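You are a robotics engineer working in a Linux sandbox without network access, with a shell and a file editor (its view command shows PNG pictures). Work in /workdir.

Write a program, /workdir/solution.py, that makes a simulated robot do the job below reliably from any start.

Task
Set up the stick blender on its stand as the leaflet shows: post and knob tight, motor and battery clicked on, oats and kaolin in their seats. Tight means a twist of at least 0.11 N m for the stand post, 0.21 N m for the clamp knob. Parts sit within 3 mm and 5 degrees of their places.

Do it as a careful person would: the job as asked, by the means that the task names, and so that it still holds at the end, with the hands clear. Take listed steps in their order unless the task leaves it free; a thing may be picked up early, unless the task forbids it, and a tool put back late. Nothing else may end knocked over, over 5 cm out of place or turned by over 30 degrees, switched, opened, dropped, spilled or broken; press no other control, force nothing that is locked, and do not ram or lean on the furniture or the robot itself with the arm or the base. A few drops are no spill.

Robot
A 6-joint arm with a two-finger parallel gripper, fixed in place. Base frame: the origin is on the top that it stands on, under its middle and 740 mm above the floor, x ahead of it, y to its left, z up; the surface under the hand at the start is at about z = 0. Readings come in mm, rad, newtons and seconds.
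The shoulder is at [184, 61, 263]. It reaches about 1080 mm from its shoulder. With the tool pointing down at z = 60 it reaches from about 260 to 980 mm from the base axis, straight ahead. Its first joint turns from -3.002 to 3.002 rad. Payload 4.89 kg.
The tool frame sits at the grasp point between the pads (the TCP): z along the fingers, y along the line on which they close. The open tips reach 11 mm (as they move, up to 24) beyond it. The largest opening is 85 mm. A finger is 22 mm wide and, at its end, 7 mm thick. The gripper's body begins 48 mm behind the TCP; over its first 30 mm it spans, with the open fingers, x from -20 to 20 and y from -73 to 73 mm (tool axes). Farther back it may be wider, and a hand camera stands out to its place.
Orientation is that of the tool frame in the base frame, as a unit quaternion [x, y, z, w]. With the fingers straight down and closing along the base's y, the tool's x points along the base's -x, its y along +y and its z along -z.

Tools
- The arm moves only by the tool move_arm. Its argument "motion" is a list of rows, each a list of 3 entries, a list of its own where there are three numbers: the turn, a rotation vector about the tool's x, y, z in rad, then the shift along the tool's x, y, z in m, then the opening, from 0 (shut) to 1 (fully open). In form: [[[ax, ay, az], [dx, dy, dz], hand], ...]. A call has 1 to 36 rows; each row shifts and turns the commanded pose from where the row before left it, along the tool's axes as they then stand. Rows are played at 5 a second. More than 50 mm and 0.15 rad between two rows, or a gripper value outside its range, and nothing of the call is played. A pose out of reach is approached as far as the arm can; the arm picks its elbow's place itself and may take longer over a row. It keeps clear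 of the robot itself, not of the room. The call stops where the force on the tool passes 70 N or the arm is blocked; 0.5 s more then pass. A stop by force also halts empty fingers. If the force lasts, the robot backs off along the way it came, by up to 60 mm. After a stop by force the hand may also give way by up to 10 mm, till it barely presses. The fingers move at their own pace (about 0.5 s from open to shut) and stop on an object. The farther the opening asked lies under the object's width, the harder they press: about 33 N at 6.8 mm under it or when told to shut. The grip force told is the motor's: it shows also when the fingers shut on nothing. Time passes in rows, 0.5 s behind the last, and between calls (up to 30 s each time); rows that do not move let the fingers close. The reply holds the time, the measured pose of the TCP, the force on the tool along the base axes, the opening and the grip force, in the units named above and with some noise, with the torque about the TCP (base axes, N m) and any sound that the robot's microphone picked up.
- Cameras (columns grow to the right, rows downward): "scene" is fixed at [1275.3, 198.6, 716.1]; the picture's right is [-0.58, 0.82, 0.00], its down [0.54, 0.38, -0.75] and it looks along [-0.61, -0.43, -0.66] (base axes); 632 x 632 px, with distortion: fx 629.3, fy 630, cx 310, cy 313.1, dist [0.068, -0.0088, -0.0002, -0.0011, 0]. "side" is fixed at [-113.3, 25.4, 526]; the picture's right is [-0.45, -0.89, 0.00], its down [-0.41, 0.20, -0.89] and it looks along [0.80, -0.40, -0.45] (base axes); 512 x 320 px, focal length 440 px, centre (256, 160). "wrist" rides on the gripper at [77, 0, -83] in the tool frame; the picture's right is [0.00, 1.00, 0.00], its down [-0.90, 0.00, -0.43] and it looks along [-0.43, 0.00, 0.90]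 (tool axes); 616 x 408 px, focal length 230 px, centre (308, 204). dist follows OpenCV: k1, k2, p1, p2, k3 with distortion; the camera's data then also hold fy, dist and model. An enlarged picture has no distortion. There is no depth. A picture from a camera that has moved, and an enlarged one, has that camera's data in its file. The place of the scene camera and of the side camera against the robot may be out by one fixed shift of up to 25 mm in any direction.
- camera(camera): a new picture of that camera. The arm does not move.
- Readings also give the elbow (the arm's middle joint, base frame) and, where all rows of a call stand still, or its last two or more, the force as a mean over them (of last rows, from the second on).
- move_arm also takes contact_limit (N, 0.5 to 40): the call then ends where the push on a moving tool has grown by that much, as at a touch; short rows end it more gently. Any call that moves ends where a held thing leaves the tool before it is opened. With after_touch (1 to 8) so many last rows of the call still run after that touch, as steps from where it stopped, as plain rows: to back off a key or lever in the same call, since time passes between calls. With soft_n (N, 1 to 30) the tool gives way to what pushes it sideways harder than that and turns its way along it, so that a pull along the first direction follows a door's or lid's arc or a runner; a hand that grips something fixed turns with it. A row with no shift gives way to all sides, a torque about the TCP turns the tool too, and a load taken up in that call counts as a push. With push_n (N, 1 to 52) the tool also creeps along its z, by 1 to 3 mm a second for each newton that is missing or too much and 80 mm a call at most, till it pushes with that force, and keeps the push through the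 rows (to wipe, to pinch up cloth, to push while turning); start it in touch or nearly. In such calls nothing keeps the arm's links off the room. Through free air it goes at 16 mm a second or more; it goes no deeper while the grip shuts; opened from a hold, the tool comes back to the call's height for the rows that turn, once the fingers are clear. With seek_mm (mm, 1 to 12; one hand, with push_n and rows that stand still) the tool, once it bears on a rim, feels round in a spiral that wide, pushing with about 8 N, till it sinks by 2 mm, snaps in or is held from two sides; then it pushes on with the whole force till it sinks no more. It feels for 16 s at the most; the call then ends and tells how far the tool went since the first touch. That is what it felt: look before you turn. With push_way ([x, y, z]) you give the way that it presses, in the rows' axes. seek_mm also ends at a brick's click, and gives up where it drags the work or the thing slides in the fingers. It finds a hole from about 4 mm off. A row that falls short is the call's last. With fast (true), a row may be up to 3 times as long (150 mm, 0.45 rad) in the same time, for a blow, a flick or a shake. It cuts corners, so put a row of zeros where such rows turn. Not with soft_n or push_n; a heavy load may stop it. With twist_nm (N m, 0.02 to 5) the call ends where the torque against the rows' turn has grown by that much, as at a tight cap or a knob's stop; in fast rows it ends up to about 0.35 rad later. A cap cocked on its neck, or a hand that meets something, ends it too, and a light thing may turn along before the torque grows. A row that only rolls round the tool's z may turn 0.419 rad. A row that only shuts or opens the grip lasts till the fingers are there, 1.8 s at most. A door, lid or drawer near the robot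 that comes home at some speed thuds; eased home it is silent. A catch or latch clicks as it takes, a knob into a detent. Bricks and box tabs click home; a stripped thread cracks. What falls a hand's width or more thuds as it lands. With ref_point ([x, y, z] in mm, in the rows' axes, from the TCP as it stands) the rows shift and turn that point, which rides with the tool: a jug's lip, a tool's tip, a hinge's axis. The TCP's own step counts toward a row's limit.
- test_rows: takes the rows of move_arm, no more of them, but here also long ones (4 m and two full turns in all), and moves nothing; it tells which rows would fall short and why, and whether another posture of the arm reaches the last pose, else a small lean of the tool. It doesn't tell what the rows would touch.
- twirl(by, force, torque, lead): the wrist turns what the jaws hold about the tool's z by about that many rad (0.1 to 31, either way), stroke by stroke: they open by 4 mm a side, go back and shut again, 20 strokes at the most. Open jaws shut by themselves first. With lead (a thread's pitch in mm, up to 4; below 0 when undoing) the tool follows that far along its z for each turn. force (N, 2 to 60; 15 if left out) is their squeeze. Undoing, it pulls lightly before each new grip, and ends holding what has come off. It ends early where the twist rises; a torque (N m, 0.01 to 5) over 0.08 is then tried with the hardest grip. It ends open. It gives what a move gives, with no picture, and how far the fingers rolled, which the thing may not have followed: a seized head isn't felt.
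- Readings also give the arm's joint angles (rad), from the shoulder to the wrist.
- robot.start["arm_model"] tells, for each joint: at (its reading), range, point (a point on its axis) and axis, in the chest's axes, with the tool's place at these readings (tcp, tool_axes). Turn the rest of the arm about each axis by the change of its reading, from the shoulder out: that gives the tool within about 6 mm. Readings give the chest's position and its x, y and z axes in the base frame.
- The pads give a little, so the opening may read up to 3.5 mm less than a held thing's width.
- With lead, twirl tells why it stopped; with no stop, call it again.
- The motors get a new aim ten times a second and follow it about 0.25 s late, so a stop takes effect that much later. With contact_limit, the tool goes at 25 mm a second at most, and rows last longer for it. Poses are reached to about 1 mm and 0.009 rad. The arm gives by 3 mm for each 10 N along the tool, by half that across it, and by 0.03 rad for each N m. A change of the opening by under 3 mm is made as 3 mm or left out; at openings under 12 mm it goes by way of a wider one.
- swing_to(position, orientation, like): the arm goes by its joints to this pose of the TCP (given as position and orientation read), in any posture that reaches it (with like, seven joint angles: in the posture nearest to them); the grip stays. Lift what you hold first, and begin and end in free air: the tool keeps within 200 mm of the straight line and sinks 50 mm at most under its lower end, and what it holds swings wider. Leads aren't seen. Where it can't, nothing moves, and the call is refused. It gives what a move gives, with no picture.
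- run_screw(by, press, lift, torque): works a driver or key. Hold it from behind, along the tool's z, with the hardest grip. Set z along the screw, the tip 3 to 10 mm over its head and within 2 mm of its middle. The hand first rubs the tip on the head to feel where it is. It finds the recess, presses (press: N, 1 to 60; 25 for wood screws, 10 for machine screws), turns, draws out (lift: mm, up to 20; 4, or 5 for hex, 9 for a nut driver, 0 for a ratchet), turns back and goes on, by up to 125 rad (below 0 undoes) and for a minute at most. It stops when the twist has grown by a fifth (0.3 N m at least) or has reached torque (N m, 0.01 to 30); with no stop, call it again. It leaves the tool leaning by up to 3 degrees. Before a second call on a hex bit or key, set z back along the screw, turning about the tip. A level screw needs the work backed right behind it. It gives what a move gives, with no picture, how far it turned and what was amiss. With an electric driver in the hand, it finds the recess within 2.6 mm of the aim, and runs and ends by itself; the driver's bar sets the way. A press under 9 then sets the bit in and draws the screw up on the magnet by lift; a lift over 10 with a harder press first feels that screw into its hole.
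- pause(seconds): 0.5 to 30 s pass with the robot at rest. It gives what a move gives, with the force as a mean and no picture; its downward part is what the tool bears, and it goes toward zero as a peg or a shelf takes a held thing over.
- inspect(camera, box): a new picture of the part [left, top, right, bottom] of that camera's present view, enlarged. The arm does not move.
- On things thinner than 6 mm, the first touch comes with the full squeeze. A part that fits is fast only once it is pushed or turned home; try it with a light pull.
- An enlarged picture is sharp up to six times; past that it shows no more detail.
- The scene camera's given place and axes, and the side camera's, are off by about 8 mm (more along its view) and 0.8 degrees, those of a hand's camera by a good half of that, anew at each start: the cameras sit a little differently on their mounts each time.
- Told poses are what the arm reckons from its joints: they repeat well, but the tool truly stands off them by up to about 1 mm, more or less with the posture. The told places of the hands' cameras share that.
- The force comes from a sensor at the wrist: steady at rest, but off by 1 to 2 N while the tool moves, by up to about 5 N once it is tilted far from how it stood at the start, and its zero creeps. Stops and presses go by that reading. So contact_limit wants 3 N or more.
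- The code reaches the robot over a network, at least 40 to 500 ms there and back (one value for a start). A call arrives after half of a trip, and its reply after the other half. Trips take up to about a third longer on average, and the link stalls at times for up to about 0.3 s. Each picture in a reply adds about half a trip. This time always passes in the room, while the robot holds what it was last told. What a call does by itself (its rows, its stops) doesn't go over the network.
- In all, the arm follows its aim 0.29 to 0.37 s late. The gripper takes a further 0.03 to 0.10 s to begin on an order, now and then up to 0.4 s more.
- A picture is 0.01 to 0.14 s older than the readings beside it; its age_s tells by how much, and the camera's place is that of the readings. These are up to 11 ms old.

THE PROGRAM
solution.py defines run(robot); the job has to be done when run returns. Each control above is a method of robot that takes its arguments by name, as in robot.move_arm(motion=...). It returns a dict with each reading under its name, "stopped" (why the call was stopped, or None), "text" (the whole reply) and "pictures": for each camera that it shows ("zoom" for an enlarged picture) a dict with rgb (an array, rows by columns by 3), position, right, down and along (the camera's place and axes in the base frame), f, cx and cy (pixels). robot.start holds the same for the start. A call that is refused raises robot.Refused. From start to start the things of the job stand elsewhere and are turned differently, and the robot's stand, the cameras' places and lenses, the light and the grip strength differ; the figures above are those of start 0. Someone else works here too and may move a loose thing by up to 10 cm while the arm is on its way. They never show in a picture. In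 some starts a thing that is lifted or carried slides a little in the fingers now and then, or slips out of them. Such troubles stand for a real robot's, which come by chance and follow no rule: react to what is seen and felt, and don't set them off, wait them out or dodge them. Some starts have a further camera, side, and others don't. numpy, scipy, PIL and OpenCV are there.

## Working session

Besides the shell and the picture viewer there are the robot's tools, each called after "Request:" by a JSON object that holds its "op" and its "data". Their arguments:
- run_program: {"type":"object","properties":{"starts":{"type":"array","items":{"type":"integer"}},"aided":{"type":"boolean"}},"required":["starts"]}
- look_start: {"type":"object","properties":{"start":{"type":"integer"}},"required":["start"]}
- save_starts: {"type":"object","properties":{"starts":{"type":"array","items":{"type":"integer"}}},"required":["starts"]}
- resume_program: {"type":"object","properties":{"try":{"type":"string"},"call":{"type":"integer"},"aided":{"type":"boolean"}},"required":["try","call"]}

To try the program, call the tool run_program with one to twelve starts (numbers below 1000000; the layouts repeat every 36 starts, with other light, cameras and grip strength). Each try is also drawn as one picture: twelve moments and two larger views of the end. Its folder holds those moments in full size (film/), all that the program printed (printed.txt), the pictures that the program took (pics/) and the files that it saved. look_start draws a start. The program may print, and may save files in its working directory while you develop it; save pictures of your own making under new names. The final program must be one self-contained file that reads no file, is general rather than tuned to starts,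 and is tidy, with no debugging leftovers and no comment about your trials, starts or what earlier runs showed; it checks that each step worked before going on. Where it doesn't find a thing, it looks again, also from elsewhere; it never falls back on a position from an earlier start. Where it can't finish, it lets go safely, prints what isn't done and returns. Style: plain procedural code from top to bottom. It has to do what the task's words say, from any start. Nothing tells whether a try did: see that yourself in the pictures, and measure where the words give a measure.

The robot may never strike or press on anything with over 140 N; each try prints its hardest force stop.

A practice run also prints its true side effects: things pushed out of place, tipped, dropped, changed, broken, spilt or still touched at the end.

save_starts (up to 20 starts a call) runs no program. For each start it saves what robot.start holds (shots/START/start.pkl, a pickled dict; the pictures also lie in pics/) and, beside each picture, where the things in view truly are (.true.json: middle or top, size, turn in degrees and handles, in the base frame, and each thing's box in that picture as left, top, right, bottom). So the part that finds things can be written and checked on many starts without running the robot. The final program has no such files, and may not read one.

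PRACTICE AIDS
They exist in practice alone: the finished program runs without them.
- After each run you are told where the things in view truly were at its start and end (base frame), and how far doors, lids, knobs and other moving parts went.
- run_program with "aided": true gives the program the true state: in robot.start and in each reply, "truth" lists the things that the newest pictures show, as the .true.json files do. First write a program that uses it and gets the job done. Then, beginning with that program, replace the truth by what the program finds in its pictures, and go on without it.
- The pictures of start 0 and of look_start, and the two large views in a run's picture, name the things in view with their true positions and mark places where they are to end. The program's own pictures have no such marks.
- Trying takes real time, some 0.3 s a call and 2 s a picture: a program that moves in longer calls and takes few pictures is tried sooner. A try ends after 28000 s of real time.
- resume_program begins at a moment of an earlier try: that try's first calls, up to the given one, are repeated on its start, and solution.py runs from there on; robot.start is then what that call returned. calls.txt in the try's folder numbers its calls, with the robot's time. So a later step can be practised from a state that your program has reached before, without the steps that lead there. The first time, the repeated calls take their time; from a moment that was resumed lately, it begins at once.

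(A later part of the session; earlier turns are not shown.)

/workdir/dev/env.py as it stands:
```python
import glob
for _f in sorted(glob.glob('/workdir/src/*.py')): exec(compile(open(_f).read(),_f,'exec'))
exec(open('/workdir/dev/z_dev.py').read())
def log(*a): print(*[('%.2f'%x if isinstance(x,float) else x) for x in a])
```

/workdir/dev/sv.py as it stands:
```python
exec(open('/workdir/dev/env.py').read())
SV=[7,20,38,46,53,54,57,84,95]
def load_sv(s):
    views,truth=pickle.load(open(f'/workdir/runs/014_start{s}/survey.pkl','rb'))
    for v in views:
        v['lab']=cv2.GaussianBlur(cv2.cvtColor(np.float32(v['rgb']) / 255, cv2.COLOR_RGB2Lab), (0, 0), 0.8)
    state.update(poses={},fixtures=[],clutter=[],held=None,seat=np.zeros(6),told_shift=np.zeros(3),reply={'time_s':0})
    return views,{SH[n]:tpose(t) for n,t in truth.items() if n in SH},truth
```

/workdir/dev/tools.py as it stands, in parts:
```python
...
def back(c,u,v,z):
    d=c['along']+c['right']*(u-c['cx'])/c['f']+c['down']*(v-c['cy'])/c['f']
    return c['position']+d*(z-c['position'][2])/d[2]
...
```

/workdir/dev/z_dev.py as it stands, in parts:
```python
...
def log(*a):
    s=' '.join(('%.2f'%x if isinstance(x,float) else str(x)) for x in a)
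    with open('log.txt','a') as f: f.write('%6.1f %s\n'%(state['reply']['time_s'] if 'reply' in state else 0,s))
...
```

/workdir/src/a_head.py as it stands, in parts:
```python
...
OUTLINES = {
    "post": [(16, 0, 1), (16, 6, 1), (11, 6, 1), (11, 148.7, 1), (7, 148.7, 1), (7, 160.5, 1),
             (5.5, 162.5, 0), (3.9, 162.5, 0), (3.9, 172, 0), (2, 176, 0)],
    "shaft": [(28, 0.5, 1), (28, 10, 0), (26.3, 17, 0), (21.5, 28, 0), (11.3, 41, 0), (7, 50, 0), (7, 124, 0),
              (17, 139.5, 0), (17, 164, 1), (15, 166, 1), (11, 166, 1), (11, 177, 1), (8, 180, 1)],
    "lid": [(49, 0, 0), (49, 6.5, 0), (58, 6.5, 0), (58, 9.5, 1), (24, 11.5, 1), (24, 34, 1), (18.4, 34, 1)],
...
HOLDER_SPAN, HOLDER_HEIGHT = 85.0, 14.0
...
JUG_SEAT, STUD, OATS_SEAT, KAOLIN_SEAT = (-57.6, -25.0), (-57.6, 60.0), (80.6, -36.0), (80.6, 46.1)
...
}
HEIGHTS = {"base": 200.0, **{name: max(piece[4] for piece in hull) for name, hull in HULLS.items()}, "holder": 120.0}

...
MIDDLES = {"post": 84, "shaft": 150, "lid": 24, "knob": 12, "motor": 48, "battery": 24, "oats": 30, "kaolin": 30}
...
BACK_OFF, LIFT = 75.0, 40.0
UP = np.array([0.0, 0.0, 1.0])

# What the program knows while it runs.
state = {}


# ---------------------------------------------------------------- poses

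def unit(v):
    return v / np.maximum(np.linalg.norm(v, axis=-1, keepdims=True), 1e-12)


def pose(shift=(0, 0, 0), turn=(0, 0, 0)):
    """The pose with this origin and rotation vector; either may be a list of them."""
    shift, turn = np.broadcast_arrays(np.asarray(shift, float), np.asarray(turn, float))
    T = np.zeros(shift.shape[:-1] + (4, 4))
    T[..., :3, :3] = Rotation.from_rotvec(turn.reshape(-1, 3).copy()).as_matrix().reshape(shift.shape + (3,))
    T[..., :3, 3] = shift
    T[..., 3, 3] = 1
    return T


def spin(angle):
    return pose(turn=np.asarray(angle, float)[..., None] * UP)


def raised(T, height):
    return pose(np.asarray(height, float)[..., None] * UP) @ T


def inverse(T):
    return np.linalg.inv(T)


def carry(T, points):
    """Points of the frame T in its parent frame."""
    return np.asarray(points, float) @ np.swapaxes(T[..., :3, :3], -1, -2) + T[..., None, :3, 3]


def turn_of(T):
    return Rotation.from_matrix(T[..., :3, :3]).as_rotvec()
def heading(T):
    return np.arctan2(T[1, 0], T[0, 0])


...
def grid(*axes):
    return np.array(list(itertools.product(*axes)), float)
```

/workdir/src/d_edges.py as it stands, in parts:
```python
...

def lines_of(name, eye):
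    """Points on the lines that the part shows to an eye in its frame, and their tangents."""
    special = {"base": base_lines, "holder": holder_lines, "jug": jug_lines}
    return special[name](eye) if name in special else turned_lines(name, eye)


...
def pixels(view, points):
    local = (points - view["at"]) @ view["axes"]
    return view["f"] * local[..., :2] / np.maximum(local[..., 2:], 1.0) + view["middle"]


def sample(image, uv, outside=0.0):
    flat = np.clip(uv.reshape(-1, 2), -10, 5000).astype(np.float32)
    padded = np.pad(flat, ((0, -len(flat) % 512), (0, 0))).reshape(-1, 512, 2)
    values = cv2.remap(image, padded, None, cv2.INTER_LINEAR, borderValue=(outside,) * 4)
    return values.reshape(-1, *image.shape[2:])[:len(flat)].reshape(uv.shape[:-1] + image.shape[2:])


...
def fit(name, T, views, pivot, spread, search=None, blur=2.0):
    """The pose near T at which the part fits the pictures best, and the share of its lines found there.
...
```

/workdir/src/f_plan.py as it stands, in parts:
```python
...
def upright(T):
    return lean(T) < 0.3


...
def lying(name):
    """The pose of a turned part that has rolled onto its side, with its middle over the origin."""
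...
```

```bash
cd /workdir && git init -q 2>/dev/null; mv src/f_plan.py src/g_plan.py 2>/dev/null; mv src/g_hand.py src/h_hand.py; cat > src/f_find.py <<'E'
# ---------------------------------------------------------------- finding things by their colours

def tones_of(view):
    """Brightness, redness and yellowness against the wood's, and the local contrast; not a number on the fingers."""
    logs = np.log(cv2.GaussianBlur(np.float32(view["rgb"]), (0, 0), 0.7) + 6)
    tones = np.stack([logs.mean(2), logs[..., 0] - logs[..., 1], logs[..., 1] - logs[..., 2]], -1)
    if "wood" not in state:
        warm = (np.abs(tones[..., 1] - 0.15) < 0.15) & (np.abs(tones[..., 2] - 0.35) < 0.18) & (tones[..., 0] > 3.7)
        state["wood"] = np.median(tones[warm], 0)
    tones -= state["wood"]
    wooden = (np.abs(tones[..., 1:]) < (0.05, 0.07)).all(-1)
    if wooden.mean() > 0.03:
        tones -= np.median(tones[wooden], 0)
    around = cv2.medianBlur(np.uint8(np.clip(128 + 80 * tones[..., 0], 0, 255)), 2 * int(view["f"] / 20) + 1)
    tones = np.dstack([tones, tones[..., 0] - (around - 128.0) / 80]).astype(np.float32)
    covered = np.zeros(tones.shape[:2], np.uint8)
    for ball in view["fingers"]:
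        reach = np.linalg.norm(ball[:3] - view["at"])
        rim = ball[:3] + (ball[3] + 0.04 * reach) * unit(grid(*[(-1, 0, 1)] * 3) + 1e-6)
        cv2.fillConvexPoly(covered, cv2.convexHull(np.int32(np.clip(pixels(view, rim), -9000, 9000))), 1)
    tones[covered > 0] = np.nan
    return tones


def likeness(tones, colour):
    """How much the tones are of this colour, from 0 to 1."""
    if colour == "odd":
        return 1 - likeness(tones, "wood") * np.exp(-(tones[..., 3] / 0.14) ** 2)
    if colour == "print":
        return np.minimum(np.abs(tones[..., 3]) / 0.2, 1)
    middle, spread = np.float32(COLOURS[colour])
    return np.exp(-0.5 * (((tones[..., :3] - middle) / spread) ** 4).sum(-1))


def behind_leaflets(view, points):
    covered = np.zeros(points.shape[:-1], bool)
    for T in state["leaflets"]:
        board = inverse(T @ LEAFLET_BOARD)
        eye, local = carry(board, [view["at"]])[0], points @ board[:3, :3].T + board[:3, 3]
        share = local[..., 2] / (local[..., 2] - eye[2] + 1e-9)
        crossing = local[..., :2] + share[..., None] * (eye[:2] - local[..., :2])
        covered |= (share > 0) & (share < 1) & (np.abs(crossing) < LEAFLET_HALF + 4).all(-1)
    return covered


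def chart_of(views, low, high, step):
    """A map of the table between two corners, whose layers are filled in when they are asked for."""
    for view in views:
        if "tones" not in view:
            view["tones"] = tones_of(view)
    cells = np.stack(np.meshgrid(np.arange(low[0], high[0], step), np.arange(low[1], high[1], step)), -1)
    return {"views": views, "cells": cells, "step": step, "tones": {}, "layers": {}}


def layer(chart, height, colour):
    """For each cell, the share of the pictures that show this colour at this height over it; and their number."""
    height = 8 * round(height / 8)
    if height not in chart["tones"]:
        points = np.dstack([chart["cells"], np.full(chart["cells"].shape[:2], height)])
        chart["tones"][height] = np.array([sample(view["tones"], pixels(view, points), np.nan) for view in chart["views"]])
        for view, tones in zip(chart["views"], chart["tones"][height]):
            tones[behind_leaflets(view, points)] = np.nan
    if (height, colour) not in chart["layers"]:
        shares = likeness(chart["tones"][height], colour)
        count = np.isfinite(shares).sum(0)
        chart["layers"][height, colour] = np.float32(np.nansum(shares, 0) / (count + 0.3)), count
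    return chart["layers"][height, colour]


def spots_round(middle, radius, height, colour, weight, count=8):
    angles = np.arange(count) * 2 * np.pi / count
    return [(middle[0] + radius * np.cos(a), middle[1] + radius * np.sin(a), height, colour, weight / count) for a in angles]


def colour_spots(name, rest):
    """Where a thing at the pose rest shows which colour: x, y, z, colour and weight, which is below 0 for 'not'."""
    spots = []
    if name == "leaflet":
        for x in np.linspace(-195, 195, 9):
            spots += [(x, -16, 0, "wood", 0.05), (x, 4, 8, "wood", -0.05)]
            for z in (32, 96, 160, 224):
                spots += [(x, z / 1.96, z, colour, weight) for colour, weight in (("white", 0.02), ("print", 0.03), ("wood", -0.02))]
        return spots + [(x, y, z, "wood", 0.05) for x in (-228, 228) for y, z in ((4, 0), (16, 32))]
    if upright(rest):
        for middle, radius, height, colour, weight in TOP_COLOURS[name]:
            spots += spots_round(middle, radius, height, colour, weight, 8 if radius else 1)
        return spots
    outline = np.array(OUTLINES[name], float)
    for height, colour in SIDE_COLOURS[name]:
        x, _, z = carry(rest, [(0, 0, height)])[0]
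        radius, share = np.interp(height, outline[:, 1], outline[:, 0]), 1 / len(SIDE_COLOURS[name])
        spots += [(x, side * radius / 2, z + radius / 2, colour, share / 3) for side in (-1, 0, 1)]
        spots += [(x, side * (radius + 11), z, colour, -share / 3) for side in (-1, 1)]
    for height, (_, colour) in ((-12, SIDE_COLOURS[name][0]), (HEIGHTS[name] + 12, SIDE_COLOURS[name][-1])):
        spots.append((*carry(rest, [(0, 0, height)])[0], colour, -0.1))
    return spots


def candidates(chart, name, rest, allowed, count):
    """The poses of a thing resting on the table that its colours speak for most, each with its score."""
    spots = colour_spots(name, rest)
    turns = name in ("base", "holder", "leaflet") or not upright(rest)
    angles = np.radians(np.arange(0, 360, 5 if name == "leaflet" else 7.5)) if turns else np.zeros(1)
    rows, columns = allowed.shape
    pad = int(300 / chart["step"])
    layers = {(z, colour): np.pad(layer(chart, z, colour)[0], pad) for _, _, z, colour, _ in spots}
    best, best_angle = np.full(allowed.shape, -1.0), np.zeros(allowed.shape)
    for angle in angles:
        score = np.zeros(allowed.shape, np.float32)
        for x, y, z, colour, weight in spots:
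            at = (x + 1j * y) * np.exp(1j * angle) / chart["step"]
            column, row = pad + round(at.real), pad + round(at.imag)
            score += np.float32(weight) * layers[z, colour][row:row + rows, column:column + columns]
        best_angle[score > best] = angle
        best = np.maximum(best, score)
    best[~allowed] = -1
    found = []
    for _ in range(count):
        cell = np.unravel_index(best.argmax(), best.shape)
        if best[cell] > 0.12:
            found.append((best[cell], pose((*chart["cells"][cell], 0), (0, 0, best_angle[cell])) @ rest))
        best[np.linalg.norm(chart["cells"] - chart["cells"][cell], axis=2) < (300 if name == "leaflet" else 30)] = -1
    return found


def find_table(views):
    """Notes the table's top as a pose and half its size."""
    chart = chart_of(views, (-1300, -1300), (1300, 1300), 5.0)
    share, count = layer(chart, 0, "wood")
    wood = cv2.morphologyEx(np.uint8(share > 0.45), cv2.MORPH_OPEN, np.ones((3, 3)))
    labels, sizes = cv2.connectedComponentsWithStats(cv2.dilate(wood, np.ones((7, 7))))[1:3]
    wood[labels != 1 + sizes[1:, cv2.CC_STAT_AREA].argmax()] = 0
    rim = chart["cells"][(wood > 0) & (cv2.dilate(np.uint8((wood == 0) & (count > 0)), np.ones((3, 3))) > 0)]
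    angles = np.radians(np.arange(0, 180, 0.25))
    lines = [np.convolve(np.bincount(np.int32((rim @ (np.cos(a), np.sin(a)) + 2000) / 2)), np.ones(4)).max() for a in angles]
    frame = spin(angles[np.argmax(lines)])
    local = chart["cells"][wood > 0] @ frame[:2, :2]
    low, high = np.percentile(local, (0.15, 99.85), axis=0)
    state["table"] = frame @ pose((*(low + high) / 2, 0)), (high - low) / 2 + 2


def inside_table(points):
    """How far these points lie within the table's edges."""
    T, half = state["table"]
    return (half - np.abs((points[..., :2] - T[:2, 3]) @ T[:2, :2])).min(-1)


def table_chart(views, step):
    T, half = state["table"]
    corners = carry(T, grid((-half[0], half[0]), (-half[1], half[1]), [0]))[:, :2]
    return chart_of(views, np.maximum(corners.min(0) - 60, -1300), np.minimum(corners.max(0) + 60, 1300), step)


E
python3 - <<'E'
s=open('/workdir/src/a_head.py').read()
s=s.replace('''UP = np.array([0.0, 0.0, 1.0])
''','''UP = np.array([0.0, 0.0, 1.0])

# Colours as brightness, redness and yellowness against the table's wood: their middles and spreads.
COLOURS = {
    "wood": ((-0.1, 0, 0), (0.7, 0.055, 0.085)), "blue": ((-0.15, -0.58, -0.48), (0.6, 0.2, 0.1)),
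    "teal": ((-0.3, -0.35, -0.3), (0.6, 0.12, 0.07)), "green": ((-0.9, -0.62, -0.27), (1.2, 0.35, 0.11)),
    "red": ((-0.6, 0.75, -0.18), (0.9, 0.4, 0.2)), "gold": ((-0.45, 0.08, 0.5), (0.6, 0.12, 0.28)),
    "white": ((0.3, -0.12, -0.23), (0.36, 0.06, 0.07)), "black": ((-1.4, -0.12, -0.24), (0.9, 0.12, 0.17)),
    "grey": ((0, -0.1, -0.2), (0.6, 0.08, 0.1)), "misty": ((-0.05, -0.06, -0.19), (0.3, 0.045, 0.065)),
}
# The colours of a standing part, in rings: middle, radius, height, colour and weight (below 0 where it must not show).
TOP_COLOURS = {
    "base": [((10, 0), 0, 16, "teal", 0.05), ((10, 60), 12, 16, "teal", 0.1), ((20, -65), 12, 16, "teal", 0.1),
             ((-100, 60), 12, 16, "teal", 0.1), (JUG_SEAT, 28, 16, "teal", 0.2), (JUG_SEAT, 47, 24, "black", 0.25),
             (OATS_SEAT, 27, 24, "gold", 0.1), (OATS_SEAT, 27, 24, "teal", -0.1), (KAOLIN_SEAT, 27, 24, "white", 0.2),
             ((0, 100), 8, 16, "teal", -0.1), ((0, -100), 8, 16, "teal", -0.1)],
    "lid": [((0, 0), 48, 8, "blue", 1), ((0, 0), 68, 8, "blue", -1)],
    "knob": [((0, 0), 11, 16, "red", 1), ((0, 0), 26, 16, "red", -1)],
    "oats": [((0, 0), 17, 56, "gold", 1), ((0, 0), 34, 56, "gold", -1)],
    "kaolin": [((0, 0), 17, 56, "white", 1), ((0, 0), 34, 56, "white", -1)],
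    "battery": [((0, 0), 0, 44, "black", 0.3), ((0, 0), 16, 44, "black", 0.7), ((0, 0), 34, 44, "black", -1)],
    "motor": [((0, 0), 18, 104, "black", 0.6), ((0, 0), 0, 112, "gold", 0.2), ((0, 0), 0, 40, "odd", 0.2),
              ((0, 0), 34, 104, "black", -0.6)],
    "holder": [((0, 0), 22, 8, "black", 0.5), ((0, 46), 3, 8, "black", 0.25), ((0, HOLDER_SPAN), 11, 8, "black", 0.25),
               ((0, 0), 0, 8, "black", -0.3), ((22, 50), 3, 8, "black", -0.25), ((-22, 50), 3, 8, "black", -0.25)],
    "shaft": [((0, 0), 4, 176, "black", 0.6), ((0, 0), 22, 176, "black", -0.6), ((0, 0), 14, 8, "odd", 0.3),
              ((0, 0), 0, 144, "odd", 0.1), ((0, 0), 0, 80, "odd", 0.1), ((0, 0), 45, 0, "odd", -0.2)],
    "post": [((0, 0), 12, 8, "odd", 0.4), ((0, 0), 4, 64, "odd", 0.15), ((0, 0), 4, 120, "odd", 0.15),
             ((0, 0), 4, 152, "odd", 0.3), ((0, 0), 28, 8, "odd", -0.4), ((0, 0), 24, 152, "odd", -0.3)],
    "jug": [((0, 0), 30, 0, "misty", 0.6), ((0, 0), 25, 48, "misty", 0.2), ((0, 0), 25, 96, "misty", 0.2),
            ((0, 0), 58, 0, "wood", 0.3), ((0, 0), 58, 0, "misty", -0.3)],
}
# The colours along a lying part: height and colour.
SIDE_COLOURS = {
    "post": [(height, "odd") for height in (4, 25, 50, 75, 100, 125, 145, 158)],
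    "motor": [(7, "green"), (30, "odd"), (55, "odd"), (79, "black"), (96, "black")],
    "shaft": [(8, "odd"), (25, "odd"), (70, "odd"), (105, "odd"), (150, "odd"), (173, "black")],
    "battery": [(6, "green"), (20, "black"), (38, "black")],
    "knob": [(8, "red"), (16, "red")],
    "oats": [(10, "odd"), (30, "odd"), (49, "gold")],
    "kaolin": [(10, "odd"), (30, "odd"), (49, "white")],
}
''')
s+='''# A leaflet's frame has its origin in the middle of its lower edge and y toward its back; the board leans back.
LEAFLET_HALF = np.array([210.0, 148.5])
LEAFLET_BOARD = pose(turn=(1.1, 0, 0)) @ pose((0, LEAFLET_HALF[1], 0))


'''
open('/workdir/src/a_head.py','w').write(s)
s=open('/workdir/src/d_edges.py').read()
s=s.replace('''def lines_of(name, eye):''','''def leaflet_lines(eye):
    corners = carry(LEAFLET_BOARD, np.c_[LEAFLET_HALF * [(-1, -1), (1, -1), (1, 1), (-1, 1)], np.zeros(4)])
    return tuple(np.concatenate(x) for x in zip(*map(stroke, corners, np.roll(corners, 1, 0))))


def lines_of(name, eye):''').replace('"jug": jug_lines}','"jug": jug_lines, "leaflet": leaflet_lines}')
open('/workdir/src/d_edges.py','w').write(s)
s=open('/workdir/src/a_head.py').read().replace('HEIGHTS = {"base": 200.0,','HEIGHTS = {"base": 200.0, "leaflet": 400.0,')
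open('/workdir/src/a_head.py','w').write(s)
E
cat > /tmp/t.py <<'E'
exec(open('/workdir/dev/sv.py').read())
for s in SV:
    views,P,tr=load_sv(s); state.pop('wood',None); state['leaflets']=[]
    t0=time.process_time(); find_table(views); T,h=state['table']
    c=carry(T,grid((-h[0],h[0]),(-h[1],h[1]),[0]))
    print(s,'table ang %.1f'%np.degrees(heading(T)),c[:,:2].min(0).round(),c[:,:2].max(0).round(),'%.1fs'%(time.process_time()-t0),end=' ')
    ch=table_chart(views,8.); L=candidates(ch,'leaflet',np.eye(4),inside_table(ch['cells'])>20,3)
    for sc,T in L:
        U,sh=fit('leaflet',T,views,T,(20,20,0,0,0,.1),grid(np.arange(-32,33,8),np.arange(-16,17,8),[0],[0],[0],(-.05,0,.05)),blur=8.)
        print('| %.2f %.2f'%(sc,sh),(U@pose((0,96.5,0)))[:2,3].round(),'%.0f'%np.degrees(heading(U)),end='')
        if sc>.5: state['leaflets'].append(U)
    print('  %.1fs'%(time.process_time()-t0))
    ch=table_chart(views,4.); ok=inside_table(ch['cells'])>0; line=''
    for n,G in P.items():
        rest=np.eye(4) if upright(G) else lying(n)
        C=candidates(ch,n,rest,ok,4); m=lambda T: carry(T,[(0,0,MIDDLES.get(n,0))])[0]
        d=[np.linalg.norm(m(T)-m(G)) for sc,T in C]; k=int(np.argmin(d)) if d else -1
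        other=max([sc for (sc,T),x in zip(C,d) if x>45]+[0])
        line+=' %s %.2f/%.2f%s'%(n[:4],C[k][0],other,' d%.0f'%d[k] if d[k]>12 else '') if d else ' %s NONE'%n
        if d and (n in('base','holder') or not upright(G)):
            e=np.degrees(np.arccos(np.clip(C[k][1][:3,2 if not upright(G) else 0]@G[:3,2 if not upright(G) else 0],-1,1)))
            if e>8: line+=' a%.0f'%e
    print('   ',line,'%.1fs'%(time.process_time()-t0))
E
python3 /tmp/t.py
```

```text
7 table ang 90.0 [-687. -702.] [1177.  102.] 1.0s | 1.26 0.36 [ 894. -575.] 178| 1.14 0.36 [ 181. -530.] 180| 0.97 0.34 [-311. -597.] 180  3.2s
     base 0.63/0.48 jug 0.96/0.00 d14 shaf 0.83/0.66 lid 0.93/0.20 hold 0.63/0.47 oats 0.87/0.48 kaol 0.92/0.66 post 0.74/0.76 d356 a116 knob 0.72/0.32 moto 0.71/0.51 batt 0.77/0.60 11.4s
20 table ang 90.0 [-762. -687.] [1087.  107.] 1.2s | 1.30 0.35 [ 705. -588.] 179| 1.26 0.42 [  91. -509.] 179| 0.91 0.33 [-298. -581.] 179  3.6s
     base 0.64/0.50 jug 0.89/0.00 d13 shaf 0.68/0.63 lid 0.89/0.18 hold 0.58/0.60 oats 0.79/0.29 kaol 0.89/0.58 post 0.48/0.53 knob 0.73/0.30 moto 0.60/0.57 batt 0.65/0.57 12.4s
38 table ang 90.0 [-722. -702.] [987.  97.] 1.2s | 1.47 0.39 [ 616. -599.] 178| 1.05 0.31 [  -1. -525.] -178| 0.93 0.29 [-329. -582.] -162  3.8s
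     base 0.70/0.50 jug 0.93/0.00 shaf 0.67/0.67 lid 0.91/0.23 hold 0.68/0.55 oats 0.81/0.32 kaol 0.92/0.64 post 0.79/0.79 d374 a116 knob 0.90/0.32 moto 0.78/0.61 d14 batt 0.72/0.65 11.4s
46 table ang 90.0 [-792. -687.] [1027.  107.] 1.0s | 1.47 0.41 [ 653. -587.] 180| 1.32 0.33 [  23. -523.] -179| 0.95 0.28 [-250. -566.] -167  3.9s
     base 0.72/0.50 jug 0.95/0.00 shaf 0.75/0.62 lid 0.93/0.21 hold 0.67/0.56 oats 0.92/0.28 kaol 0.93/0.64 post 0.78/0.82 a86 knob 0.90/0.38 moto 0.75/0.52 batt 0.73/0.65 11.7s
53 table ang 90.5 [-842. -706.] [988. 108.] 1.1s | 1.46 0.37 [ 616. -601.] -180| 1.12 0.33 [  -2. -519.] -180| 0.87 0.24 [-181. -571.] -10  3.8s
     base 0.73/0.53 jug 0.94/0.00 shaf 0.78/0.70 lid 0.92/0.33 hold 0.70/0.49 oats 0.85/0.32 kaol 0.91/0.64 post 0.76/0.79 d264 a70 knob 0.90/0.31 moto 0.78/0.56 batt 0.83/0.66 11.6s
54 table ang 89.8 [-813. -695.] [1023.  100.] 1.1s | 1.46 0.48 [ 664. -595.] -179| 1.34 0.38 [  34. -518.] -180| 0.94 0.26 [-237. -553.] -155  3.5s
     base 0.69/0.50 jug 0.97/0.00 shaf 0.77/0.65 lid 0.93/0.21 hold 0.67/0.51 oats 0.71/0.27 kaol 0.93/0.59 post 0.79/0.79 d347 a132 knob 0.87/0.42 moto 0.81/0.55 batt 0.71/0.60 10.5s
57 table ang 89.8 [-859. -695.] [984. 109.] 1.1s | 1.44 0.48 [ 605. -592.] 180| 1.26 0.43 [  -9. -509.] 180| 0.87 0.27 [-187. -531.] -3  3.7s
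     base 0.72/0.50 jug 0.91/0.00 shaf 0.76/0.62 lid 0.90/0.21 hold 0.71/0.50 oats 0.89/0.28 kaol 0.91/0.58 post 0.79/0.79 d336 a61 knob 0.92/0.49 moto 0.75/0.52 batt 0.79/0.68 11.7s
84 table ang 90.0 [-707. -687.] [1127.  102.] 1.0s | 1.38 0.46 [ 716. -567.] -178| 1.15 0.44 [ 135. -514.] 179| 0.99 0.43 [-390. -585.] 180  3.4s
     base 0.67/0.47 jug 0.96/0.00 shaf 0.68/0.63 lid 0.88/0.18 hold 0.74/0.53 oats 0.88/0.34 kaol 0.92/0.62 post 0.76/0.76 d183 knob 0.89/0.36 moto 0.71/0.50 batt 0.72/0.77 11.0s
95 table ang 89.8 [-723. -691.] [1134.  114.] 1.0s | 1.44 0.38 [ 657. -589.] -180| 1.20 0.31 [ 136. -513.] -179| 0.93 0.45 [-401. -582.] 179  3.3s
     base 0.64/0.52 jug 0.97/0.00 shaf 0.74/0.64 lid 0.93/0.18 hold 0.68/0.61 oats 0.83/0.34 kaol 0.88/0.64 post 0.71/0.80 d198 a86 knob 0.80/0.29 moto 0.69/0.53 batt 0.78/0.60 11.1s
```

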